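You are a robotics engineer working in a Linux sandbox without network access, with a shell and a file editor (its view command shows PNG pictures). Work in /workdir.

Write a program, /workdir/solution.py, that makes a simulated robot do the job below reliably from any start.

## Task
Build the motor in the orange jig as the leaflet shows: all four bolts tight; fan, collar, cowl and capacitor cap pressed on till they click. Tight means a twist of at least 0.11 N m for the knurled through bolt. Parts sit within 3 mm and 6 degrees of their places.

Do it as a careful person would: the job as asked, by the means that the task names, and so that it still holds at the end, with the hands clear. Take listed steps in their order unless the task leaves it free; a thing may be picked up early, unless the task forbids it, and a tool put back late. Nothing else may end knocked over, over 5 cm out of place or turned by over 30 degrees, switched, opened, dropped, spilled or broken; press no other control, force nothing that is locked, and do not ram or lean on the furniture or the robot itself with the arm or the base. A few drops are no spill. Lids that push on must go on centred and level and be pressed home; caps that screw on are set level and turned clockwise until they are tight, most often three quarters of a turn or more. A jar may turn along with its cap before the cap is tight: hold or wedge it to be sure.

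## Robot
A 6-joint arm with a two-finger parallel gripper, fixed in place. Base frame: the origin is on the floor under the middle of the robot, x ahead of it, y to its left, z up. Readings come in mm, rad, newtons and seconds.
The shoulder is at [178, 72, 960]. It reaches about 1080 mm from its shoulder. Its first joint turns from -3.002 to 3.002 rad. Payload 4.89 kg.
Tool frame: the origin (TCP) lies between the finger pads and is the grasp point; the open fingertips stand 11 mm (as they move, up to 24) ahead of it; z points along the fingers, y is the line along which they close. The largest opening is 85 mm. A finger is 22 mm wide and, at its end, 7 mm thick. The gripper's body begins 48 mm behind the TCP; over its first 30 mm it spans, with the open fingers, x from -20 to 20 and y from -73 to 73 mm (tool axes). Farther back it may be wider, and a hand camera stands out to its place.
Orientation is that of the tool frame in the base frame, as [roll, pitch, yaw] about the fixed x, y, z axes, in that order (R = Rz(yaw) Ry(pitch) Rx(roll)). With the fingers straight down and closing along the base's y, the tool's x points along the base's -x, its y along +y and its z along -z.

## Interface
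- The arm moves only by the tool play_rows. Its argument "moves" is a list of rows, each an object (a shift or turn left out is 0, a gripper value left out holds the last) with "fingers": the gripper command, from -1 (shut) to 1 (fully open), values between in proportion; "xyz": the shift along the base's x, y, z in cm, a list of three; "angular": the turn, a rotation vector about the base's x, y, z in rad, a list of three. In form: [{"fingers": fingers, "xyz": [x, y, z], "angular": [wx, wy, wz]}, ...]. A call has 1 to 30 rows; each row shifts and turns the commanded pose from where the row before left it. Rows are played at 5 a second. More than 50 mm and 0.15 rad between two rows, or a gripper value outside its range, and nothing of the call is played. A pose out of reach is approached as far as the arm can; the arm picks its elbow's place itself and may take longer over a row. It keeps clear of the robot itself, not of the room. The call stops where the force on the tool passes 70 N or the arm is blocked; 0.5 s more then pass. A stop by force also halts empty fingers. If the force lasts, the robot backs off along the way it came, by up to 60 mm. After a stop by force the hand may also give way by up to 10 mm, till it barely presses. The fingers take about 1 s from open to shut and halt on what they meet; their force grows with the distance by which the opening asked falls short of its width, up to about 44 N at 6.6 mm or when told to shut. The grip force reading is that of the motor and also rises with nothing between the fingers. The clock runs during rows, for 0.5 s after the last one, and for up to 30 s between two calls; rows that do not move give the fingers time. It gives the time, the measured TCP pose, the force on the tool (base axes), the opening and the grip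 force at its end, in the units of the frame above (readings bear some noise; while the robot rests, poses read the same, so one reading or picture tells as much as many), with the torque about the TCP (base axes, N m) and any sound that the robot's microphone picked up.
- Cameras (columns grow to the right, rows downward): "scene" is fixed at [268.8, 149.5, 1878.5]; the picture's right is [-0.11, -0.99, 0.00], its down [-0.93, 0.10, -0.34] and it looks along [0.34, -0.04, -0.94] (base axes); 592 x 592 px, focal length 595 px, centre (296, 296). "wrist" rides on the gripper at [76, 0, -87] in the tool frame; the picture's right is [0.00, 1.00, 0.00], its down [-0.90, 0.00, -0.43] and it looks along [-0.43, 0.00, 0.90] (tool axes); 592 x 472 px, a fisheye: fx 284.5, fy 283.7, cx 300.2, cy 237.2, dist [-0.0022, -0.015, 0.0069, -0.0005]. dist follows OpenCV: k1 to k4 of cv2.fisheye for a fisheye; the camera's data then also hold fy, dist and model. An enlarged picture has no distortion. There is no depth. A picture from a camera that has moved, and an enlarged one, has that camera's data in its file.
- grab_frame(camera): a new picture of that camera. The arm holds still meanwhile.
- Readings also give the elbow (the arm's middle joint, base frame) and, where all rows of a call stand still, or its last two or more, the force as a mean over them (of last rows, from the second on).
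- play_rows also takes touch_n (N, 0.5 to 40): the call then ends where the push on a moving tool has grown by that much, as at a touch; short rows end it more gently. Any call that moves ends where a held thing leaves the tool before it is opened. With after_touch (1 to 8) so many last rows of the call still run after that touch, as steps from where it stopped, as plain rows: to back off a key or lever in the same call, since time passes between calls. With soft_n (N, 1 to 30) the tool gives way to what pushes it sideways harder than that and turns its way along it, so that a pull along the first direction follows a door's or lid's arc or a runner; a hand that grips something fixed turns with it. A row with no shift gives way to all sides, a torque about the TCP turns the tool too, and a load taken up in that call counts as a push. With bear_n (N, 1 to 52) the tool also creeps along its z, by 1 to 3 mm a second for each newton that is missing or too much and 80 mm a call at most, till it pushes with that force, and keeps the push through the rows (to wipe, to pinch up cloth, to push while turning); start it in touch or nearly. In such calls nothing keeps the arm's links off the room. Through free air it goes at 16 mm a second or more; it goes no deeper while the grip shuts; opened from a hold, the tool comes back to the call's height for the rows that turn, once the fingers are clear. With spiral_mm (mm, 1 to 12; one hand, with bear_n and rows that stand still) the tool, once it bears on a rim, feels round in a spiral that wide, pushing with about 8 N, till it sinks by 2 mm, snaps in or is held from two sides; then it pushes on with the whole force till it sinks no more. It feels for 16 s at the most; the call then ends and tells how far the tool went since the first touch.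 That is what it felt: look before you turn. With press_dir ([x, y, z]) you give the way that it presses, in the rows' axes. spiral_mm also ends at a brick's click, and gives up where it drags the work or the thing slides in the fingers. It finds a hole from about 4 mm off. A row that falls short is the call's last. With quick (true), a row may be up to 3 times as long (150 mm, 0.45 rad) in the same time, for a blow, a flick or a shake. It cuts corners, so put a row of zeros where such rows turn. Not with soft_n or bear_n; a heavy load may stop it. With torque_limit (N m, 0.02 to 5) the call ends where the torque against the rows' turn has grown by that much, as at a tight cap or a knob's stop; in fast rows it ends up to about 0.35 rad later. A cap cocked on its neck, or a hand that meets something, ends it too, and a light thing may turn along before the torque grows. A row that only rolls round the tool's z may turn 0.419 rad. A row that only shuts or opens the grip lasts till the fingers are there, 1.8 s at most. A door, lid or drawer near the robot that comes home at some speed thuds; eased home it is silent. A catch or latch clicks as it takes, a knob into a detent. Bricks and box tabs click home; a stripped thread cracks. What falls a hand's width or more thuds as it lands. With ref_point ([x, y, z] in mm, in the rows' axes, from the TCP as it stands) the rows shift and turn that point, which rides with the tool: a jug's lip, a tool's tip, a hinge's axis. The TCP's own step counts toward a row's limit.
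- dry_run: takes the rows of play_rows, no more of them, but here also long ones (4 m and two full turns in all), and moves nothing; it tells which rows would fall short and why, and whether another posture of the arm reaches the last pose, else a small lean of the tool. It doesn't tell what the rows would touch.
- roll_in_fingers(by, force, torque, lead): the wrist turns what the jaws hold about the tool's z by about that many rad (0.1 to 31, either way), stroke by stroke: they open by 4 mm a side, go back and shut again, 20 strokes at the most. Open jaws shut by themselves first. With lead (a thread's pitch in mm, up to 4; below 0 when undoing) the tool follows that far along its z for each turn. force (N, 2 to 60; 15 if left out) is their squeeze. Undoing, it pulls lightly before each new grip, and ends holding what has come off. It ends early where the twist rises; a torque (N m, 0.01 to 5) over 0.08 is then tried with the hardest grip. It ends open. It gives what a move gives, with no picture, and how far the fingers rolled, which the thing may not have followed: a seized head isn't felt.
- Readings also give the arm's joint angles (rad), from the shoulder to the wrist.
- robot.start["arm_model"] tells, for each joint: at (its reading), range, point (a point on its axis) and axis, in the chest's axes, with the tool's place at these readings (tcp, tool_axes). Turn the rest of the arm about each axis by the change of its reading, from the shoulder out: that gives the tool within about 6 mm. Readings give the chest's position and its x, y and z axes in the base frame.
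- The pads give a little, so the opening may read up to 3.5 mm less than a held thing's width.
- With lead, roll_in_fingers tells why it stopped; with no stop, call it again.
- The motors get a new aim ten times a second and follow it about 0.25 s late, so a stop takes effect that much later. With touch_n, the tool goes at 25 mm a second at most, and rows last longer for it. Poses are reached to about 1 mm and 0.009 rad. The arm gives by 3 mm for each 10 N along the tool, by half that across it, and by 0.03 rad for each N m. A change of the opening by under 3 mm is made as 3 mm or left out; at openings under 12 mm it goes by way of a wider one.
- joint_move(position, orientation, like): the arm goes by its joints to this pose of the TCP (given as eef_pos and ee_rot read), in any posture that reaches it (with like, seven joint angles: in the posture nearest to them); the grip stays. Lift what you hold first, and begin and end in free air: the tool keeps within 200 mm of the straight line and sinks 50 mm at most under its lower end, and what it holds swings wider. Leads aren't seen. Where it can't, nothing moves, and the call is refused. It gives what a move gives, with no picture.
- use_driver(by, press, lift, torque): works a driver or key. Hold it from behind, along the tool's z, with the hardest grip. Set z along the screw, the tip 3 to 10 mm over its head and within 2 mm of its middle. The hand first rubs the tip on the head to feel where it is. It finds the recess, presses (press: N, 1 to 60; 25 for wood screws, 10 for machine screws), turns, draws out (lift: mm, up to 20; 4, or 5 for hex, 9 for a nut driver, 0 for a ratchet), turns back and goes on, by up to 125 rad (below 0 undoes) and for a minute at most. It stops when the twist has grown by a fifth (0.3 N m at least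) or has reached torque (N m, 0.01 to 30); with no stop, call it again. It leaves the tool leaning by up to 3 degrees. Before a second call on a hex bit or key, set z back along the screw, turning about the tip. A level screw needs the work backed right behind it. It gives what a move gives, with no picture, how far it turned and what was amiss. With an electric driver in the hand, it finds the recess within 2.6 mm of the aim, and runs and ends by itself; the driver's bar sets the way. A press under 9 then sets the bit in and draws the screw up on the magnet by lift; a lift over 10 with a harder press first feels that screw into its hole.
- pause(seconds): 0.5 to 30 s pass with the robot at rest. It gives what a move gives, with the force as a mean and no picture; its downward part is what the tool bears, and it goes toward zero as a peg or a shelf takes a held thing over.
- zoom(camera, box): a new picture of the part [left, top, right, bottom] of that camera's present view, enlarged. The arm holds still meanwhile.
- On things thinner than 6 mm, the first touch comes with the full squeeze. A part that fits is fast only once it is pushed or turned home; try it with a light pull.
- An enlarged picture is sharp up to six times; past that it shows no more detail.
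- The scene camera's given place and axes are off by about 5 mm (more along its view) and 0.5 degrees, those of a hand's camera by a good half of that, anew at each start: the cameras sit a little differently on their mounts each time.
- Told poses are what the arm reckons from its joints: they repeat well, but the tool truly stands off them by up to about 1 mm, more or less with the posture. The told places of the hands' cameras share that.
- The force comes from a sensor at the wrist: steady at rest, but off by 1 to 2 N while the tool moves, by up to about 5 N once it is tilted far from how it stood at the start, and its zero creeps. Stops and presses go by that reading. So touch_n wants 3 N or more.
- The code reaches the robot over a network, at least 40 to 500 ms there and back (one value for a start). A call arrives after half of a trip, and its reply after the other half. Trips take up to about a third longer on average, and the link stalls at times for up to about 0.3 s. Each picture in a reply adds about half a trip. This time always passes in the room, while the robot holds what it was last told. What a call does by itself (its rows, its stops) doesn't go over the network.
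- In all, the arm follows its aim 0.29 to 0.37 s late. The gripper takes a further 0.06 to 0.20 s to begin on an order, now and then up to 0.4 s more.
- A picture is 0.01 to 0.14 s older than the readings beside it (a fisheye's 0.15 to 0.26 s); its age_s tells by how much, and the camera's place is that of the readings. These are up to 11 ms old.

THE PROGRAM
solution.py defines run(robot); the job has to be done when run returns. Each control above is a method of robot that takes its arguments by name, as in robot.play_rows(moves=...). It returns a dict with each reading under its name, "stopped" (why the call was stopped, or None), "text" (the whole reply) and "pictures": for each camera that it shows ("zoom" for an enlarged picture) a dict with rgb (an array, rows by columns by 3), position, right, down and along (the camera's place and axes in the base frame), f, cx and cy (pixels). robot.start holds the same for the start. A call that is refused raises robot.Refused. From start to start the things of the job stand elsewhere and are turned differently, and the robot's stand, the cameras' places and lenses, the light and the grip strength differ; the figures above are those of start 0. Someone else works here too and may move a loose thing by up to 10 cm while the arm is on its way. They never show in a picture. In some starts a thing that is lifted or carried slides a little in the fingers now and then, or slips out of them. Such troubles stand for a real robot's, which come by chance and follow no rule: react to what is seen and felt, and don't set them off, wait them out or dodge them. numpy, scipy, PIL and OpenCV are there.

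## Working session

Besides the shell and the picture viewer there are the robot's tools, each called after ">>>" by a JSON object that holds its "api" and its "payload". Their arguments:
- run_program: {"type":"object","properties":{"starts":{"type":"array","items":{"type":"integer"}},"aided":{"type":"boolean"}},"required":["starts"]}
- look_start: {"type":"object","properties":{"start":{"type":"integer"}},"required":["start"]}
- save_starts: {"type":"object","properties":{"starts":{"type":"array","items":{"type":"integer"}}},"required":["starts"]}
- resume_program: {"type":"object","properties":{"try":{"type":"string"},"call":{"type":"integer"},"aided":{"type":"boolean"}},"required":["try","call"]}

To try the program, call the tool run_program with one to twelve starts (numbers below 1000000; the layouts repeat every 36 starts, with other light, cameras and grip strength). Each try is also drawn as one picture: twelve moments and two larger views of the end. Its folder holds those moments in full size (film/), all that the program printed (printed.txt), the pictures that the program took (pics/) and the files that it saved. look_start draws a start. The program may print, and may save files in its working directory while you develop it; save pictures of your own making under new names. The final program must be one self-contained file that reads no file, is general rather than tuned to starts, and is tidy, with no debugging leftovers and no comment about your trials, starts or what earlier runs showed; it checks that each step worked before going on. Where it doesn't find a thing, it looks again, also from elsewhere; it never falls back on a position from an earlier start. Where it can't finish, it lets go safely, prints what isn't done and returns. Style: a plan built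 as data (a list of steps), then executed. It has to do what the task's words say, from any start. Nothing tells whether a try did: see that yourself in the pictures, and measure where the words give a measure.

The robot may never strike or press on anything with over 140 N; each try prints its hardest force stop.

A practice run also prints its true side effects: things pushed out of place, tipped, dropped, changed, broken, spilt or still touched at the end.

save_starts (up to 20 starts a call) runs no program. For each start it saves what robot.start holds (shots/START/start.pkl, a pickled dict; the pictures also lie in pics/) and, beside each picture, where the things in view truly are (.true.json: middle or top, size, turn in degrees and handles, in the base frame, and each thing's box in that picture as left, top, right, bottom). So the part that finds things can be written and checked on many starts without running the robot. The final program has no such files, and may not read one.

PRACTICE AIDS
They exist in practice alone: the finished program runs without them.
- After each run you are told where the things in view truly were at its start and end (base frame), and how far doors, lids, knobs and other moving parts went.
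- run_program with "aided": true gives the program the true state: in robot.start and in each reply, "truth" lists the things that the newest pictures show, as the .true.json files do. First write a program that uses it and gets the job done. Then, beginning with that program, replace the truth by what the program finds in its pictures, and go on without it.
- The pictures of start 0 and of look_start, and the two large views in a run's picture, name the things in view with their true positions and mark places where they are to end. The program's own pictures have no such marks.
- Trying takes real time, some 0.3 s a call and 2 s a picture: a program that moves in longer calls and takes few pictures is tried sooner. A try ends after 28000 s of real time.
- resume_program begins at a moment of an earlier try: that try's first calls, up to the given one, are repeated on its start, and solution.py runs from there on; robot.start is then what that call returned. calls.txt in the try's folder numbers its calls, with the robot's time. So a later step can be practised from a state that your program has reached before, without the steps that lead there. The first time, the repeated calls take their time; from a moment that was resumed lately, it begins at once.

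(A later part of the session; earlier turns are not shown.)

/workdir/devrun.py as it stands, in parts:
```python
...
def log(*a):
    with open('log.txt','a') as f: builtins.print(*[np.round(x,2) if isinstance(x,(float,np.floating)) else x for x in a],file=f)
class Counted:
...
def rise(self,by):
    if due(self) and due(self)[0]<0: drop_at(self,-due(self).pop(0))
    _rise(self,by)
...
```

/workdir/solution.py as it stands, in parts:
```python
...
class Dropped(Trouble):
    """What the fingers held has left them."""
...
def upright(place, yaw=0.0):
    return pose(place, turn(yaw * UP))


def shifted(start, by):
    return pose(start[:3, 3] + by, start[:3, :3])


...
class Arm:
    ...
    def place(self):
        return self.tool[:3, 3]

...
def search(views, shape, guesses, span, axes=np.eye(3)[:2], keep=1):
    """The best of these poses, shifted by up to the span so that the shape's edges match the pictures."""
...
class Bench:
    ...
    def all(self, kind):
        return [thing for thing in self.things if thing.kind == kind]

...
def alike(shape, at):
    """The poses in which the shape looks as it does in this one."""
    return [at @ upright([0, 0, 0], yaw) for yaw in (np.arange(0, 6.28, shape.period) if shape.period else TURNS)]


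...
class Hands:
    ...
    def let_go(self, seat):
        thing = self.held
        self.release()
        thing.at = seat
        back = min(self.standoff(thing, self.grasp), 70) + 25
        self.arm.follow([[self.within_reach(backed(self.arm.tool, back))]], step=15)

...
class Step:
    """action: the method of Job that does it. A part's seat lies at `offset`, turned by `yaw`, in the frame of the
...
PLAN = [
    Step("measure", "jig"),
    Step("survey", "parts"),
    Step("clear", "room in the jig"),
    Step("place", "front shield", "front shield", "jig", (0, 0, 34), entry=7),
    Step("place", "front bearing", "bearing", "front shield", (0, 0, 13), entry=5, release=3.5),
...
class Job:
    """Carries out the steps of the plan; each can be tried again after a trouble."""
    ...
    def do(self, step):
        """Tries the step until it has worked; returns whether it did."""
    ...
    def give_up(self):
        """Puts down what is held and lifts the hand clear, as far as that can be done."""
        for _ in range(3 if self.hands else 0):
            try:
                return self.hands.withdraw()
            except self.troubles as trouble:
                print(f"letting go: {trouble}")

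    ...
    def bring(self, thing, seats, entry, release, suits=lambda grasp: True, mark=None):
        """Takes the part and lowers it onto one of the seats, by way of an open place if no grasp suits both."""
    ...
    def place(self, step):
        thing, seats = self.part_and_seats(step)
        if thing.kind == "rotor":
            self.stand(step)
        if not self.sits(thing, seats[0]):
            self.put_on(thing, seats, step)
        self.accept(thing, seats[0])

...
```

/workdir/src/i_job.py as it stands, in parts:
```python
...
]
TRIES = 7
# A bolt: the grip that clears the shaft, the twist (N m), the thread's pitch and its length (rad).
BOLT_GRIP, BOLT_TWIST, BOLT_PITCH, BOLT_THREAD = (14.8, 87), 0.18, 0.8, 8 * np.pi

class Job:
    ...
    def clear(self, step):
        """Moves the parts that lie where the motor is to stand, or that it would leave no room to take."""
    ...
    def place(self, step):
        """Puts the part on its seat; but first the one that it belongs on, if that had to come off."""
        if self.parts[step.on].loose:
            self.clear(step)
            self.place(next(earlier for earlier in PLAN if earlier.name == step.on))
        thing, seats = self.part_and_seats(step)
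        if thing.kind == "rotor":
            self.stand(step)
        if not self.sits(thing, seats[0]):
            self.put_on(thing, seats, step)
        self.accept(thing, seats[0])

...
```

```bash
cd /workdir; grep -h "hold sleeve" runs/04[3-7]*/log.txt runs/05[01]*/log.txt 2>/dev/null | grep -o "share [0-9.]*" | sort | uniq -c | awk '{printf "%s:%s ",$3,$1}'
```

```text
0.37:1 0.58:1 0.90:1 0.93:1 0.95:1 0.97:3 0.98:17 1.00:29 
```

```bash
cd /workdir; cat devsol.py; sed -n 1,22p devrun.py | cut -c1-220; sed -n 47,120p devrun.py | cut -c1-220; cat faults.json | head -c 600; echo; cat build.py
```

```text
import os,sys; os.environ['OPENBLAS_NUM_THREADS']='1'; sys.path.insert(0,'/workdir')
from devrun import run
"""dev harness: counts calls, keeps overlays, logs"""
import os,pickle,time,sys,builtins,traceback
from dev import *
import i_job
cv2.setNumThreads(1)
def log(*a):
    with open('log.txt','a') as f: builtins.print(*[np.round(x,2) if isinstance(x,(float,np.floating)) else x for x in a],file=f)
class Counted:
    def __init__(self,robot,n=0): self.r=robot; self.n=n; self.start=robot.start; self.truth=[]
    def __getattr__(self,name):
        f=getattr(self.r,name)
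        if not callable(f) or isinstance(f,type): return f
        def call(**k):
            self.n+=1; out=f(**k)
            if out.get('truth'):
                self.truth=out['truth']; watch(self,out['truth'])
            if name not in('zoom','grab_frame'):
                odd={a:b for a,b in out.items() if a not in ('pictures','text','truth','clock','eef_pos','ee_rot','wrist_torque','grasp_force','joint angles','elbow','chest position','chest axes','stopped','wrist_force',
                log('      #%d %.0fs %s %s'%(self.n,out['clock'],name[:5],{a:b for a,b in k.items() if a!='moves'} or ''),np.round(out['eef_pos'],1),'F',out['wrist_force'],'w',out['width'],odd or '',(out['stopped'] or ''
            return out
        return call
def true_error(truth,thing,at):
def both(*a):
    log('!!',*a); builtins.print(*a)
    if sys.exc_info()[1] is not None and not isinstance(sys.exc_info()[1],Trouble): log(traceback.format_exc()); log('!! CRASH caught')
i_job.print=both
LAST={}; NOW={}
def watch(robot,truth):
    for t in truth:
        if t['name'] in('ball bearing','knurled through bolt'): continue
        c=np.array(t['centre'],float); old=LAST.get(t['name'])
        job=NOW.get('job'); step=NOW.get('step')
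        if old is not None and np.linalg.norm(c-old[0])>4 and job and job.hands and NAMES.get(t['name'])!=step.kind and not(job.hands.held and job.hands.held.kind==NAMES.get(t['name'])):
            log('   ** moved',t['name'],old[0],'(call %d) ->'%old[1],c,'call',robot.n)
        LAST[t['name']]=c,robot.n
import json,re
m=re.search(r'start(\d+)',os.getcwd())
CONF=json.load(open('/workdir/faults.json')).get(m.group(1),{}) if m and os.path.exists('/workdir/faults.json') else {}
_travel,_play,_rise=Hands.travel,Arm.play,Hands.rise
def drop_at(self,share):
    def play(arm,rows,**o):
        Arm.play=_play; k=max(1,int(share*len(rows)))
        if share>1:
            xy=np.cumsum([r['xyz'][:2] for r in rows],0)*10; k=1+int(np.argmax(np.linalg.norm(xy-xy[-1],axis=1)<share+12))
        some=[dict(r) for r in rows[:k+(2 if share<=1 else 0)]]
        some[k-1]['fingers']=finger_command(min(self.gripped+14,85)); arm.loaded=False
        arm.play(some); arm.set_opening(0); arm.loaded=True
        log('   ** dropped on purpose at',(arm.tool@self.in_hand)[:3,3]-self.bench.table*UP)
        raise Dropped('a part slipped out of the fingers')
    Arm.play=play
def due(self):
    step=NOW.get('step'); todo=CONF.get('drop',{}).get(step.name,[]) if step else []
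    return todo if self.held and self.held.kind==step.kind else []
def travel(self,goal,opening=None):
    far=np.linalg.norm((goal[:3,3]-self.arm.place)[:2])
    if due(self) and 0<due(self)[0]<=1: drop_at(self,due(self).pop(0))
    elif due(self) and 1<due(self)[0]<far-30 and np.linalg.norm((goal[:2,3]-self.bench.frame[:2,3]))<90: drop_at(self,due(self).pop(0))
    _travel(self,goal,opening)
def rise(self,by):
    if due(self) and due(self)[0]<0: drop_at(self,-due(self).pop(0))
    _rise(self,by)
Hands.travel,Hands.rise=travel,rise
if CONF.get('drop'): i_job.TRIES=CONF.get('tries',8)
_choose=Hands.choose_grasp
def choose(self,thing,seats,release,others=None,suits=lambda g:True):
    if thing.lying and thing.kind in CONF.get('endwise',[]):
        if release!=1.0: return None,None
        got=_choose(self,thing,seats,release,others,lambda g:g.pitch==QUARTER)
        if got[0] and len(seats)>1: CONF['endwise'].remove(thing.kind)
        return got
    return _choose(self,thing,seats,release,others,suits)
Hands.choose_grasp=choose
def run(robot):
    i_job.PLAN[:]=[s for s in i_job.PLAN if not any(re.search(p,s.name) for p in CONF.get('skip',[]))]
    if CONF.get('until'): i_job.PLAN[:]=i_job.PLAN[:[s.name for s in i_job.PLAN].index(CONF['until'])+1]
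    try: i_job.run(Counted(robot))
    except Exception as e:
        log(traceback.format_exc()); log('!! CRASH',repr(e)); builtins.print('CRASH',repr(e)[:100])
{"360": {"drop": {"bolt 1": [0.55], "bolt 2": [0.65], "bolt 3": [0.5], "bolt 4": [0.7]}, "until": "bolt 4"}, "363": {"drop": {"bolt 1": [70], "bolt 2": [90], "bolt 3": [60], "bolt 4": [80]}, "until": "bolt 4"}, "365": {"drop": {"bolt 1": [0.6], "bolt 2": [50], "bolt 3": [0.45], "bolt 4": [100], "rotor": [0.5]}, "until": "bolt 4"}, "369": {"drop": {"bolt 1": [40], "bolt 2": [0.75], "bolt 3": [110], "bolt 4": [0.35]}, "until": "bolt 4"}, "374": {"drop": {"bolt 1": [0.7], "bolt 2": [0.3], "bolt 3": [75], "bolt 4": [55], "rotor upright in the rack": [0.6]}, "until": "bolt 4"}, "377": {"drop": {"bo
"""Concatenates src/*.py into one self-contained file."""
import glob,re,sys
out=[open('/workdir/src/head.txt').read().rstrip('\n')]
for f in sorted(glob.glob('/workdir/src/[a-z]_*.py')):
    lines=[l for l in open(f).read().split('\n') if not l.rstrip().endswith('# dev')]
    out.append('\n'.join(lines).strip('\n'))
text=out[0]+'\n'+'\n\n\n'.join(out[1:])+'\n'
open(sys.argv[1] if len(sys.argv)>1 else '/workdir/solution.py','w').write(text)
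```

```bash
cd /workdir; cat src/d_bench.py
```

```text
from c_vision import *  # dev

# ---------------------------------------------------------------- the bench and the room on it

REST_HEIGHT, BOLT_SOCKET, ROTOR_SOCKET, RACK_FLOOR = 14.0, 36.0, 48.0, 4.0


class Thing:
    """loose: a part that is yet to be fitted; astray: not surely at `at`; socket: how deep it stands in a hole;
    turned: how far it has been screwed in; in_vain: the styles of grasp that have failed on it."""

    def __init__(self, kind, at, loose=True, socket=0.0):
        self.kind, self.at, self.loose, self.socket = kind, at, loose, socket
        self.astray, self.turned, self.in_vain = False, 0.0, []

    @property
    def shape(self):
        return SHAPES[self.kind]

    @property
    def middle(self):
        return apply(self.at, [0, 0, self.shape.height / 2])

    @property
    def lying(self):
        return bool(lean_of(self.at) > LYING)

    @property
    def shine(self):
        """The share of its edges that it may fail to show: the slender parts mirror what is round them."""
        return 0.07 * self.shape.slender * (1 + self.lying)


def hand_balls(opening, tip):
    """Balls (x, y, z, radius in the tool frame) that cover the gripper and its camera."""
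    half = opening / 2
    outline = np.array([(13, -49, 18), (half, tip - 38, 18), (half, tip - 37, 11), (half, tip, 11), (half + 7, tip, 11),
                        (half + 14, tip - 6, 11), (half + 14, tip - 28, 11), (half + 31, tip - 42, 14),
                        (half + 31, tip - 56, 14), (63 + opening / 10, -63 - opening / 4, 14)])
    finger = np.vstack([np.linspace(a, b, int(np.linalg.norm((b - a)[:2]) / 5) + 1, endpoint=False)
                        for a, b in zip(outline, outline[1:])])
    balls = [(across * wide, side * y, z, 0) for y, z, wide in finger for side in (-1, 1) for across in (-1, 0, 1)]
    balls += [(0, y, z, 20) for y in (-36, -18, 0, 18, 36) for z in (-69, -90)]
    balls += [(x, y, -98, 16) for x in (-36, 58, 83) for y in (-24, -8, 8, 24)]
    return np.array(balls + [(0, 0, z, 42) for z in range(-125, -230, -25)], float)


def finger_solids(opening):
    """What hides things from the hand's camera (tool frame)."""
    tip = tip_ahead(opening)
    return [block(-110, -49, 21, 40)] + [solid for side in (-1, 1) for solid in (
        block(tip - 38, tip + 0.5, 12, 4.5, (0, side * (opening / 2 + 3.5))),
        block(tip - 45, tip - 3, 12, 8, (0, side * (opening / 2 + 8))),
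        block(tip - 60, tip - 35, 15, 16, (0, side * (opening / 2 + 16))))]


def carried(balls, frames):
    """These balls at each of the frames."""
    frames = np.asarray(frames)
    centres = balls[:, :3] @ np.swapaxes(frames[:, :3, :3], 1, 2) + frames[:, None, :3, 3]
    return np.concatenate([centres, np.broadcast_to(balls[:, 3:], centres.shape[:2] + (1,))], -1)


class Bench:
    """What is known to stand on the table. The jig's pose, with x away from the robot, is the table's frame."""

    def __init__(self, jig):
        self.frame, self.table, self.things = jig, jig[2, 3], [Thing("jig", jig, loose=False)]

    def add(self, *details):
        self.things.append(Thing(*details))
        return self.things[-1]

    def all(self, kind):
        return [thing for thing in self.things if thing.kind == kind]

    def one(self, kind):
        return self.all(kind)[0]

    def others(self, *left_out):
        return [thing for thing in self.things if thing not in left_out]

    def screens(self, *left_out):
        return [(thing.at, thing.shape.solids) for thing in self.others(*left_out) if not thing.astray]

    def spans(self, points, margin=0.0):
        """Whether the points lie over the part of the table that is worked on."""
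        x, y, _ = np.moveaxis(apply(inverse(self.frame), points), -1, 0)
        return (x > margin - 250) & (x < 380 - margin) & (np.abs(y) < 600 - margin)

    @staticmethod
    def room(balls, things, enough):
        """For each set of balls, the least gap to these things."""
        gaps = np.full(balls.shape[:-1], float(enough))
        for thing in things:
            local, radii = apply(inverse(thing.at), balls[..., :3]), balls[..., 3]
            near = ((np.hypot(local[..., 0], local[..., 1]) < thing.shape.radius + radii + enough)
                    & (local[..., 2] < thing.shape.height + radii + enough))
            if near.any():
                gaps[near] = np.minimum(gaps[near], distance_to(thing.shape.solids, local[near]) - radii[near])
        return gaps.min(-1)

    def gap(self, point):
        return self.room(np.r_[point, 0][None], self.things, 50)

    def in_line(self, kind, point, eye):
        """Whether the top of a known thing of this kind lies in the line of sight to the point."""
        tops = [apply(thing.at, thing.shape.height * UP) for thing in self.all(kind) if not thing.astray]
        return any(np.linalg.norm(np.cross(top - eye, unit(point - eye))) < 5 for top in tops)

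    def admits(self, shape, at):
        """Whether such a thing can be there without passing through the others; if it lies, it may sag into them."""
        hull = shape.hull()
        if lean_of(at) > LYING:
            hull[:, :2] = hull[:, :2].clip(-6, 6)
        return self.room(np.c_[apply(at, hull), np.zeros(len(hull))], self.things, 1) > -4

    def holds_up(self, thing, at):
        """Whether the thing, in this pose, would lean on another one without sinking into the table."""
        hull = np.pad(apply(at, thing.shape.hull()), ((0, 0), (0, 1)))
        return self.headroom(hull) > -2 and self.room(hull, self.others(thing), 9) < 8

    def on_rest(self, thing):
        return any(np.linalg.norm(apply(rest.at, REST_HEIGHT * UP) - thing.middle) < 6 for rest in self.all("rest"))

    def ledges(self, point):
        """The heights over the table at which a part may lie round this point: on a small one, or on a broad top."""
        return sorted({9} | {round(thing.at[2, 3] - self.table + solid[6]) for thing in self.things
                       for solid in thing.shape.solids if solid[2:4].min() > 17 and thing.kind != "leaflet"
                       and not thing.lying and np.linalg.norm((thing.middle - point)[:2]) < thing.shape.radius + 40})

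    def open_spots(self, thing, shoulder):
        """Roomy places on the table, near the thing and within easy reach."""
        spots = apply(self.frame, grid((180, 450), 30))
        spots = spots[self.spans(spots, 85) & (np.abs(np.linalg.norm((spots - shoulder)[:, :2], axis=1) - 600) < 170)]
        room = self.room(np.c_[spots, np.zeros(len(spots))][:, None], self.others(thing), 130)
        distance = np.linalg.norm(spots - thing.middle, axis=1)
        return spots[np.argsort(np.abs(distance - 150) - 6 * room)[:3]]

    def headroom(self, balls):
        return (balls[..., 2] - balls[..., 3]).min(-1) - self.table


# ---------------------------------------------------------------- grasps

# Over a part's end: the width gripped, and how high above its foot the fingertips come.
END_GRIPS = {"front shield": (40, 9.8), "bearing": (30, 3), "stator": (84, 35), "rotor": (7.8, 133),
             "sleeve": (16, 8), "washer": (24, -2.5), "rear shield": (40, 10), "bolt": (14.8, 82),
             "fan": (20, 12.5), "collar": (17, 2), "cowl": (36, 40), "capacitor": (25, 37), "cap": (27, 3)}
# Across a part that lies: the width, the place along its axis, how far the fingers pass the axis, and how much
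# less sure that hold is.
SIDE_GRIPS = {"rotor": [(40.6, 70, 14, 0), (40.6, 68, 8, 0), (9.6, 102, 9, 4), (9.6, 36, 9, 4), (40.6, 69, 3, 7)],
              "sleeve": [(16, 12, 6, 0)], "capacitor": [(25, 41, 10.5, 0), (25, 26, 7, 1), (25, 10, 7, 1)],
              "collar": [(17, 4, 7, 0), (17, 5.5, 6, 1)], "cap": [(27, 5, 10, 0), (27, 7.5, 8, 1)],
              "bolt": [(14.8, 87, 5.5, 0), (14.8, 87, 3.5, 0), (4.6, 62, 3.5, 4), (4.6, 35, 2.8, 4)]}
# By two end faces of a part that lies: the width, the place along its axis, and how far the fingers pass the axis.
FACE_GRIPS = {"rotor": [(37, 69.5, -7)], "bolt": [(12.3, 87, -3.2)], "sleeve": [(19, 9.5, 5.2), (19, 9.5, 1.6)],
              "capacitor": [(55, 27.5, 8), (55, 27.5, 2.5)], "collar": [(9, 4.5, 5.5), (9, 4.5, 1.7)],
              "cap": [(14.3, 7, 8.8), (14.3, 7, 2.7)]}
HEADROOM = 1.2


class Grasp:
    """A way to hold a part: `hand` is the tool's pose in the part's frame. The tool comes from the part's upper
    end, turned by the azimuth and pitched away from its axis; `aside` moves the pads off the part's middle;
    `play` is how much wider than the part the fingers open."""

    def __init__(self, azimuth, pitch, width, height, beyond=None, drawback=0.0, aside=0.0, play=9.0):
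        axes, tip = hand_axes(0, pitch), tip_ahead(width)
        corners = np.array([[-11, 0, tip], [11, 0, tip]]) @ axes.T
        if beyond is None:
            crossing = axes @ [7 * np.clip(pitch / 0.5, -1, 1), 0, tip]
            place = [aside - crossing[0], 0, height - corners[:, 2].min()]
        else:
            side = np.sign(pitch)
            crossing = axes @ [-11 * side * np.clip(2 - abs(pitch) / (np.pi / 4), -1, 1), 0, tip]
            place = [side * (beyond - (side * corners[:, 0]).max()), 0, height - crossing[2]]
        self.hand = upright([0, 0, 0], azimuth) @ pose(place, axes)
        self.width, self.pitch, self.aside, self.drawback = width, pitch, aside, drawback
        self.opening, self.style = min(width + play, FULL_OPENING), (pitch, height, aside)
        self.balls = hand_balls(self.opening, tip)
        self.pads = np.array([(x, side * width / 2, tip, 0) for x in (-11, -5, 0, 5, 11) for side in (-1, 1)])


def endwise_grasp(azimuth, grip, aside, roll):
    """A grasp of a lying part with the fingers closing along its axis."""
    grasp = Grasp(azimuth, QUARTER, *grip, 4.0, aside)
    grasp.hand = grasp.hand @ upright([0, 0, 0], roll) @ pose([aside, 0, 0])
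    return grasp


def backed(tool, by):
    """The tool drawn back along its own axis."""
    return shifted(tool, -by * tool[:3, 2])


def tilt_of(tool):
    return np.arccos(np.clip(-tool[2, 2], -1, 1))
```

```bash
cd /workdir; cat > hide.py <<'E'
"""dev: puts a bearing on the jig's plate before the front shield goes on, then reports it as slipped"""
import os,sys,re; os.environ['OPENBLAS_NUM_THREADS']='1'; sys.path.insert(0,'/workdir')
from devrun import *
import devrun,i_job
OFF={398:(0,0),400:(22,3),403:(-2,-24),406:(-20,5)}[int(re.search(r'start(\d+)',os.getcwd()).group(1))]
def run(robot):
    job=Job(Counted(robot)); H={}
    def hide(step):
        b=job.bench
        t=H.setdefault('t',min(b.all('bearing'),key=lambda t:np.linalg.norm(t.middle-b.frame[:3,3])))
        job.bring(t,alike(t.shape,b.frame@upright([*OFF,6])),5,3.5); job.hands.let_go(job.seat); job.hands.rise(60)
    job.hide=hide; place=job.place
    def first(step):
        if step.name!='front bearing': return place(step)
        del job.place; t=job.parts[step.name]=H['t']; job.seat=job.parts['front shield'].at@upright(step.offset)
        t.at,t.astray=shifted(job.seat,[0,0,20]),True; raise Dropped('(pretended) slipped')
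    job.place=first
    for step in PLAN[:3]+[Step('hide','hide')]+PLAN[3:6]:
        NOW.update(job=job,step=step); log('==',step.name,job.arm.robot.n)
        if not job.do(step): job.give_up(); print('Not done',step.name); return
    print('done up to the stator')
E
printf "import os,sys; os.environ['OPENBLAS_NUM_THREADS']='1'; sys.path.insert(0,'/workdir')\nfrom hide import run\n" > solution.py; mkdir -p /tmp/start398 && cd /tmp/start398 && python3 -c "
import sys; sys.path.insert(0,'/workdir'); import hide; print(hide.OFF, hide.Step, hide.Dropped)"
```

```text
(0, 0) <class 'i_job.Step'> <class 'a_arm.Dropped'>
```

>>> {"api": "run_program", "payload": {"starts": [398,400,403,406], "aided": false}}

```text
start 398: the program ran to its end; ended at 640 s after 295 calls; force stops 0; side effects: none; picture: runs/056_start398/film.png
truly, at the start (base frame, mm): front end shield middle [195.0, 552.0, 749.0], turned -23.0 degrees; ball bearing middle [531.0, 398.0, 744.0], turned -77.0 degrees; teal motor stator middle [368.0, 637.0, 777.0], turned -141.0 degrees; motor rotor middle [756.0, 184.0, 760.0], turned 180.0 degrees; brass spacer sleeve middle [310.0, 377.0, 749.0], turned 90.0 degrees; ball bearing middle [784.0, 491.0, 744.0], turned -70.0 degrees; red fibre washer middle [534.0, 228.0, 755.0], turned -58.0 degrees; rear end shield middle [241.0, 732.0, 750.0], turned 76.0 degrees; white run capacitor middle [440.0, 333.0, 767.0], turned 81.0 degrees; knurled through bolt middle [641.0, 434.0, 790.0], turned -45.0 degrees; knurled through bolt middle [663.0, 412.0, 790.0], turned -45.0 degrees; knurled through bolt middle [686.0, 389.0, 790.0], turned -45.0 degrees; knurled through bolt middle [709.0, 366.0, 790.0], turned -45.0 degrees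; white cooling fan middle [617.0, 308.0, 751.0], turned 14.0 degrees; black fan collar middle [502.0, 646.0, 744.0], turned -86.0 degrees; teal fan cowl middle [208.0, 937.0, 769.0], turned 51.0 degrees
truly, at the end (base frame, mm): front end shield middle [425.0, 524.0, 783.0], turned -45.0 degrees; ball bearing middle [425.0, 524.0, 791.0], turned -60.0 degrees; teal motor stator middle [433.0, 516.0, 819.0], turned -44.0 degrees; motor rotor middle [756.0, 184.0, 760.0], turned 180.0 degrees; brass spacer sleeve middle [310.0, 377.0, 749.0], turned 90.0 degrees; ball bearing middle [784.0, 491.0, 744.0], turned -70.0 degrees; red fibre washer middle [534.0, 228.0, 755.0], turned -58.0 degrees; rear end shield middle [241.0, 732.0, 750.0], turned 76.0 degrees; white run capacitor middle [440.0, 333.0, 767.0], turned 81.0 degrees; knurled through bolt middle [641.0, 434.0, 790.0], turned -45.0 degrees; knurled through bolt middle [663.0, 412.0, 790.0], turned -45.0 degrees; knurled through bolt middle [686.0, 389.0, 790.0], turned -45.0 degrees; knurled through bolt middle [709.0, 366.0, 790.0], turned -45.0 degrees; white cooling fan middle [617.0, 308.0, 751.0], turned 14.0 degrees; black fan collar middle [502.0, 646.0, 744.0], turned -86.0 degrees; teal fan cowl middle [208.0, 937.0, 769.0], turned 51.0 degrees
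front bearing: (pretended) slipped
front bearing: the bearing is not to be seen
stator: a part slipped out of the fingers
done up to the stator

start 400: the program ran to its end; ended at 492 s after 298 calls; force stops 0; side effects: none; picture: runs/056_start400/film.png
truly, at the start (base frame, mm): front end shield middle [358.0, 458.0, 749.0], turned 20.0 degrees; ball bearing middle [702.0, 530.0, 744.0], turned -140.0 degrees; teal motor stator middle [371.0, 734.0, 777.0], turned 151.0 degrees; motor rotor middle [591.0, 585.0, 760.0], turned -52.0 degrees; brass spacer sleeve middle [835.0, 381.0, 749.0], turned 102.0 degrees; ball bearing middle [476.0, 388.0, 744.0], turned 152.0 degrees; red fibre washer middle [714.0, 298.0, 755.0], turned -79.0 degrees; rear end shield middle [156.0, 676.0, 750.0], turned -73.0 degrees; white run capacitor middle [675.0, 380.0, 767.0], turned -177.0 degrees; knurled through bolt middle [711.0, 434.0, 790.0], turned -45.0 degrees; knurled through bolt middle [734.0, 412.0, 790.0], turned -45.0 degrees; knurled through bolt middle [757.0, 389.0, 790.0], turned -45.0 degrees; knurled through bolt middle [779.0, 366.0, 790.0], turned -45.0 degrees; white cooling fan middle [448.0, 614.0, 751.0], turned -127.0 degrees; black fan collar middle [570.0, 292.0, 744.0], turned -14.0 degrees; teal fan cowl middle [266.0, 861.0, 769.0], turned 131.0 degrees
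truly, at the end (base frame, mm): front end shield middle [495.0, 524.0, 783.0], turned 45.0 degrees; ball bearing middle [702.0, 530.0, 744.0], turned -140.0 degrees; teal motor stator middle [503.0, 516.0, 819.0], turned -45.0 degrees; motor rotor middle [673.0, 473.0, 823.0], turned 130.0 degrees; brass spacer sleeve middle [835.0, 381.0, 749.0], turned 102.0 degrees; ball bearing middle [495.0, 523.0, 791.0], turned -41.0 degrees; red fibre washer middle [714.0, 298.0, 755.0], turned -79.0 degrees; rear end shield middle [156.0, 676.0, 750.0], turned -73.0 degrees; white run capacitor middle [675.0, 380.0, 767.0], turned -177.0 degrees; knurled through bolt middle [711.0, 434.0, 790.0], turned -45.0 degrees; knurled through bolt middle [734.0, 412.0, 790.0], turned -45.0 degrees; knurled through bolt middle [757.0, 389.0, 790.0], turned -45.0 degrees; knurled through bolt middle [779.0, 366.0, 790.0], turned -45.0 degrees; white cooling fan middle [448.0, 614.0, 751.0], turned -127.0 degrees; black fan collar middle [570.0, 292.0, 744.0], turned -14.0 degrees; teal fan cowl middle [266.0, 861.0, 769.0], turned 131.0 degrees
front bearing: (pretended) slipped
front bearing: the bearing is not to be seen
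done up to the stator

start 403: the program ran to its end; ended at 460 s after 266 calls; force stops 0; side effects: none; picture: runs/056_start403/film.png
truly, at the start (base frame, mm): front end shield middle [307.0, 594.0, 749.0], turned 12.0 degrees; ball bearing middle [651.0, 260.0, 744.0], turned 85.0 degrees; teal motor stator middle [376.0, 745.0, 777.0], turned 96.0 degrees; motor rotor middle [605.0, 654.0, 760.0], turned -162.0 degrees; brass spacer sleeve middle [769.0, 504.0, 749.0], turned 168.0 degrees; ball bearing middle [688.0, 548.0, 744.0], turned 100.0 degrees; red fibre washer middle [539.0, 243.0, 755.0], turned -57.0 degrees; rear end shield middle [164.0, 728.0, 750.0], turned -19.0 degrees; white run capacitor middle [657.0, 604.0, 767.0], turned 129.0 degrees; knurled through bolt middle [676.0, 470.0, 790.0], turned -45.0 degrees; knurled through bolt middle [699.0, 447.0, 790.0], turned -45.0 degrees; knurled through bolt middle [721.0, 424.0, 790.0], turned -45.0 degrees; knurled through bolt middle [744.0, 402.0, 790.0], turned -45.0 degrees; white cooling fan middle [766.0, 305.0, 751.0], turned 5.0 degrees; black fan collar middle [515.0, 623.0, 744.0], turned -107.0 degrees; teal fan cowl middle [314.0, 943.0, 769.0], turned -152.0 degrees
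truly, at the end (base frame, mm): front end shield middle [460.0, 559.0, 783.0], turned 45.0 degrees; ball bearing middle [651.0, 260.0, 744.0], turned 85.0 degrees; teal motor stator middle [467.0, 552.0, 819.0], turned -45.0 degrees; motor rotor middle [605.0, 654.0, 760.0], turned -162.0 degrees; brass spacer sleeve middle [769.0, 504.0, 749.0], turned 168.0 degrees; ball bearing middle [459.0, 559.0, 791.0], turned 88.0 degrees; red fibre washer middle [539.0, 243.0, 755.0], turned -57.0 degrees; rear end shield middle [164.0, 728.0, 750.0], turned -19.0 degrees; white run capacitor middle [657.0, 604.0, 767.0], turned 129.0 degrees; knurled through bolt middle [676.0, 470.0, 790.0], turned -45.0 degrees; knurled through bolt middle [699.0, 447.0, 790.0], turned -45.0 degrees; knurled through bolt middle [721.0, 424.0, 790.0], turned -45.0 degrees; knurled through bolt middle [744.0, 402.0, 790.0], turned -45.0 degrees; white cooling fan middle [766.0, 305.0, 751.0], turned 5.0 degrees; black fan collar middle [515.0, 623.0, 744.0], turned -107.0 degrees; teal fan cowl middle [314.0, 943.0, 769.0], turned -152.0 degrees
front bearing: (pretended) slipped
front bearing: the bearing is not to be seen
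stator: the stator is not where it was
done up to the stator

start 406: the program ran to its end; ended at 506 s after 294 calls; force stops 0; side effects: none; picture: runs/056_start406/film.png
truly, at the start (base frame, mm): front end shield middle [158.0, 565.0, 749.0], turned 116.0 degrees; ball bearing middle [347.0, 474.0, 744.0], turned 18.0 degrees; teal motor stator middle [309.0, 636.0, 777.0], turned 26.0 degrees; motor rotor middle [695.0, 202.0, 760.0], turned 80.0 degrees; brass spacer sleeve middle [492.0, 257.0, 749.0], turned 124.0 degrees; ball bearing middle [593.0, 284.0, 744.0], turned 98.0 degrees; red fibre washer middle [572.0, 172.0, 755.0], turned -50.0 degrees; rear end shield middle [83.0, 733.0, 750.0], turned -84.0 degrees; white run capacitor middle [630.0, 323.0, 767.0], turned 91.0 degrees; knurled through bolt middle [641.0, 434.0, 790.0], turned -45.0 degrees; knurled through bolt middle [663.0, 412.0, 790.0], turned -45.0 degrees; knurled through bolt middle [686.0, 389.0, 790.0], turned -45.0 degrees; knurled through bolt middle [709.0, 366.0, 790.0], turned -45.0 degrees; white cooling fan middle [391.0, 387.0, 751.0], turned 150.0 degrees; black fan collar middle [657.0, 519.0, 744.0], turned 38.0 degrees; teal fan cowl middle [359.0, 874.0, 769.0], turned -128.0 degrees
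truly, at the end (base frame, mm): front end shield middle [424.0, 524.0, 783.0], turned 135.0 degrees; ball bearing middle [423.0, 524.0, 791.0], turned 20.0 degrees; teal motor stator middle [432.0, 516.0, 819.0], turned -45.0 degrees; motor rotor middle [695.0, 202.0, 760.0], turned 80.0 degrees; brass spacer sleeve middle [492.0, 257.0, 749.0], turned 124.0 degrees; ball bearing middle [593.0, 284.0, 744.0], turned 98.0 degrees; red fibre washer middle [572.0, 172.0, 755.0], turned -50.0 degrees; rear end shield middle [83.0, 733.0, 750.0], turned -84.0 degrees; white run capacitor middle [630.0, 323.0, 767.0], turned 91.0 degrees; knurled through bolt middle [641.0, 434.0, 790.0], turned -45.0 degrees; knurled through bolt middle [663.0, 412.0, 790.0], turned -45.0 degrees; knurled through bolt middle [686.0, 389.0, 790.0], turned -45.0 degrees; knurled through bolt middle [709.0, 366.0, 790.0], turned -45.0 degrees; white cooling fan middle [391.0, 387.0, 751.0], turned 150.0 degrees; black fan collar middle [657.0, 519.0, 744.0], turned 38.0 degrees; teal fan cowl middle [359.0, 874.0, 769.0], turned -128.0 degrees
front bearing: (pretended) slipped
front bearing: the bearing is not to be seen
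done up to the stator
```

```bash
cd /workdir; cat solution.py | head -3; ls runs | tail -4; grep -h -E "^(==|!!)|aside" runs/056_start400/log.txt | cut -c1-110; grep -c CRASH runs/056_start*/log.txt
```

```text
import os,sys; os.environ['OPENBLAS_NUM_THREADS']='1'; sys.path.insert(0,'/workdir')
from hide import run
056_start398
056_start400
056_start403
056_start406
== jig 0
== parts 16
== room in the jig 68
   aside rotor -1.5 40.6
== hide 103
== front shield 119
== front bearing 134
!! front bearing: (pretended) slipped
   aside front shield 0 40
!! front bearing: the bearing is not to be seen
   aside bearing 0 30
== stator 283
runs/056_start398/log.txt:0
runs/056_start400/log.txt:0
runs/056_start403/log.txt:0
runs/056_start406/log.txt:0
```

```bash
cd /workdir; python3 - <<'E'
p='src/i_job.py'; s=open(p).read()
old='''            self.clear(step)
            self.place(next(earlier for earlier in PLAN if earlier.name == step.on))
'''
new='''            self.clear(STEPS["room in the jig"])
            self.place(STEPS[step.on])
'''
assert s.count(old)==1; s=s.replace(old,new)
old=''']
TRIES = 7
'''
new=''']
STEPS = {step.name: step for step in PLAN}
TRIES = 7
'''
assert s.count(old)==1; s=s.replace(old,new)
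open(p,'w').write(s)
E
python3 build.py && cp solution.py old/built_057.py && rm -rf old/src_057 && cp -r src old/src_057
diff old/built_052.py solution.py; awk 'length>120' solution.py | wc -l; grep -n -E "# dev|open\(|pickle|/workdir|truth|import " solution.py | head; python3 -m pyflakes solution.py 2>&1 | head -3
cd /tmp && python3 -c "
import importlib.util as u; s=u.spec_from_file_location('sol','/workdir/solution.py'); m=u.module_from_spec(s); import sys; sys.modules['sol']=m; s.loader.exec_module(m); print(len(m.PLAN), list(m.STEPS)[:4])"; md5sum /workdir/solution.py; free -m | head -2; df -h /workdir | tail -1
```

```text
797a798,802
>     def in_line(self, kind, point, eye):
>         """Whether the top of a known thing of this kind lies in the line of sight to the point."""
>         tops = [apply(thing.at, thing.shape.height * UP) for thing in self.all(kind) if not thing.astray]
>         return any(np.linalg.norm(np.cross(top - eye, unit(point - eye))) < 5 for top in tops)
> 
1523c1528,1529
<                         and (foot not in feet or bench.gap(place) < 3)]
---
>                         and (foot not in feet or bench.gap(place) < 3)
>                         and not bench.in_line(thing.kind, place + top, view.eye)]
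1616c1622
<         """Goes over the whole table until the sought things and the leaflet are found."""
---
>         """Goes over the whole table for the leaflet and the sought things; those not found stay in `sought`."""
1630,1631d1635
<         if sought:
<             raise Trouble("not to be seen: " + ", ".join(thing.kind for thing in sought))
1634,1635c1638,1641
<         self.bench.things = self.bench.all("jig")
<         self.sweep([Thing(kind, None) for kind in SOUGHT])
---
>         self.bench.things, sought = self.bench.all("jig"), [Thing(kind, None) for kind in SOUGHT]
>         self.sweep(sought)
>         if sought:
>             raise Trouble("not to be seen: " + ", ".join(thing.kind for thing in sought))
1701a1708
> STEPS = {step.name: step for step in PLAN}
1734a1742,1751
>                 if thing.astray:
>                     self.uncover(thing)
>                     raise Trouble(f"the {thing.kind} is not to be seen")
> 
>     def uncover(self, lost):
>         """A lost part may have rolled under the motor's first part: takes that off again, if nothing is on it yet."""
>         fitted = [thing for thing in self.parts.values() if not thing.loose and thing.kind != "jig"]
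>         if len(fitted) == 1:
>             lost.at, fitted[0].loose = self.bench.frame, True
>             self.set_aside(fitted[0], self.hands.choose_grasp)
1870a1888,1891
>         """Puts the part on its seat; but first the one that it belongs on, if that had to come off."""
>         if self.parts[step.on].loose:
>             self.clear(STEPS["room in the jig"])
>             self.place(STEPS[step.on])
0
6:from dataclasses import dataclass
8:import cv2
9:import numpy as np
10:from scipy.spatial.transform import Rotation
python3.13: No module named pyflakes
26 ['jig', 'parts', 'room in the jig', 'front shield']
713c1c27e0c6de70abdf9fba10dcb10a  /workdir/solution.py
               total        used        free      shared  buff/cache   available
Mem:            3984         473        3253          13         553        3511
/dev/vda        252G   22G   60G  27% /
```

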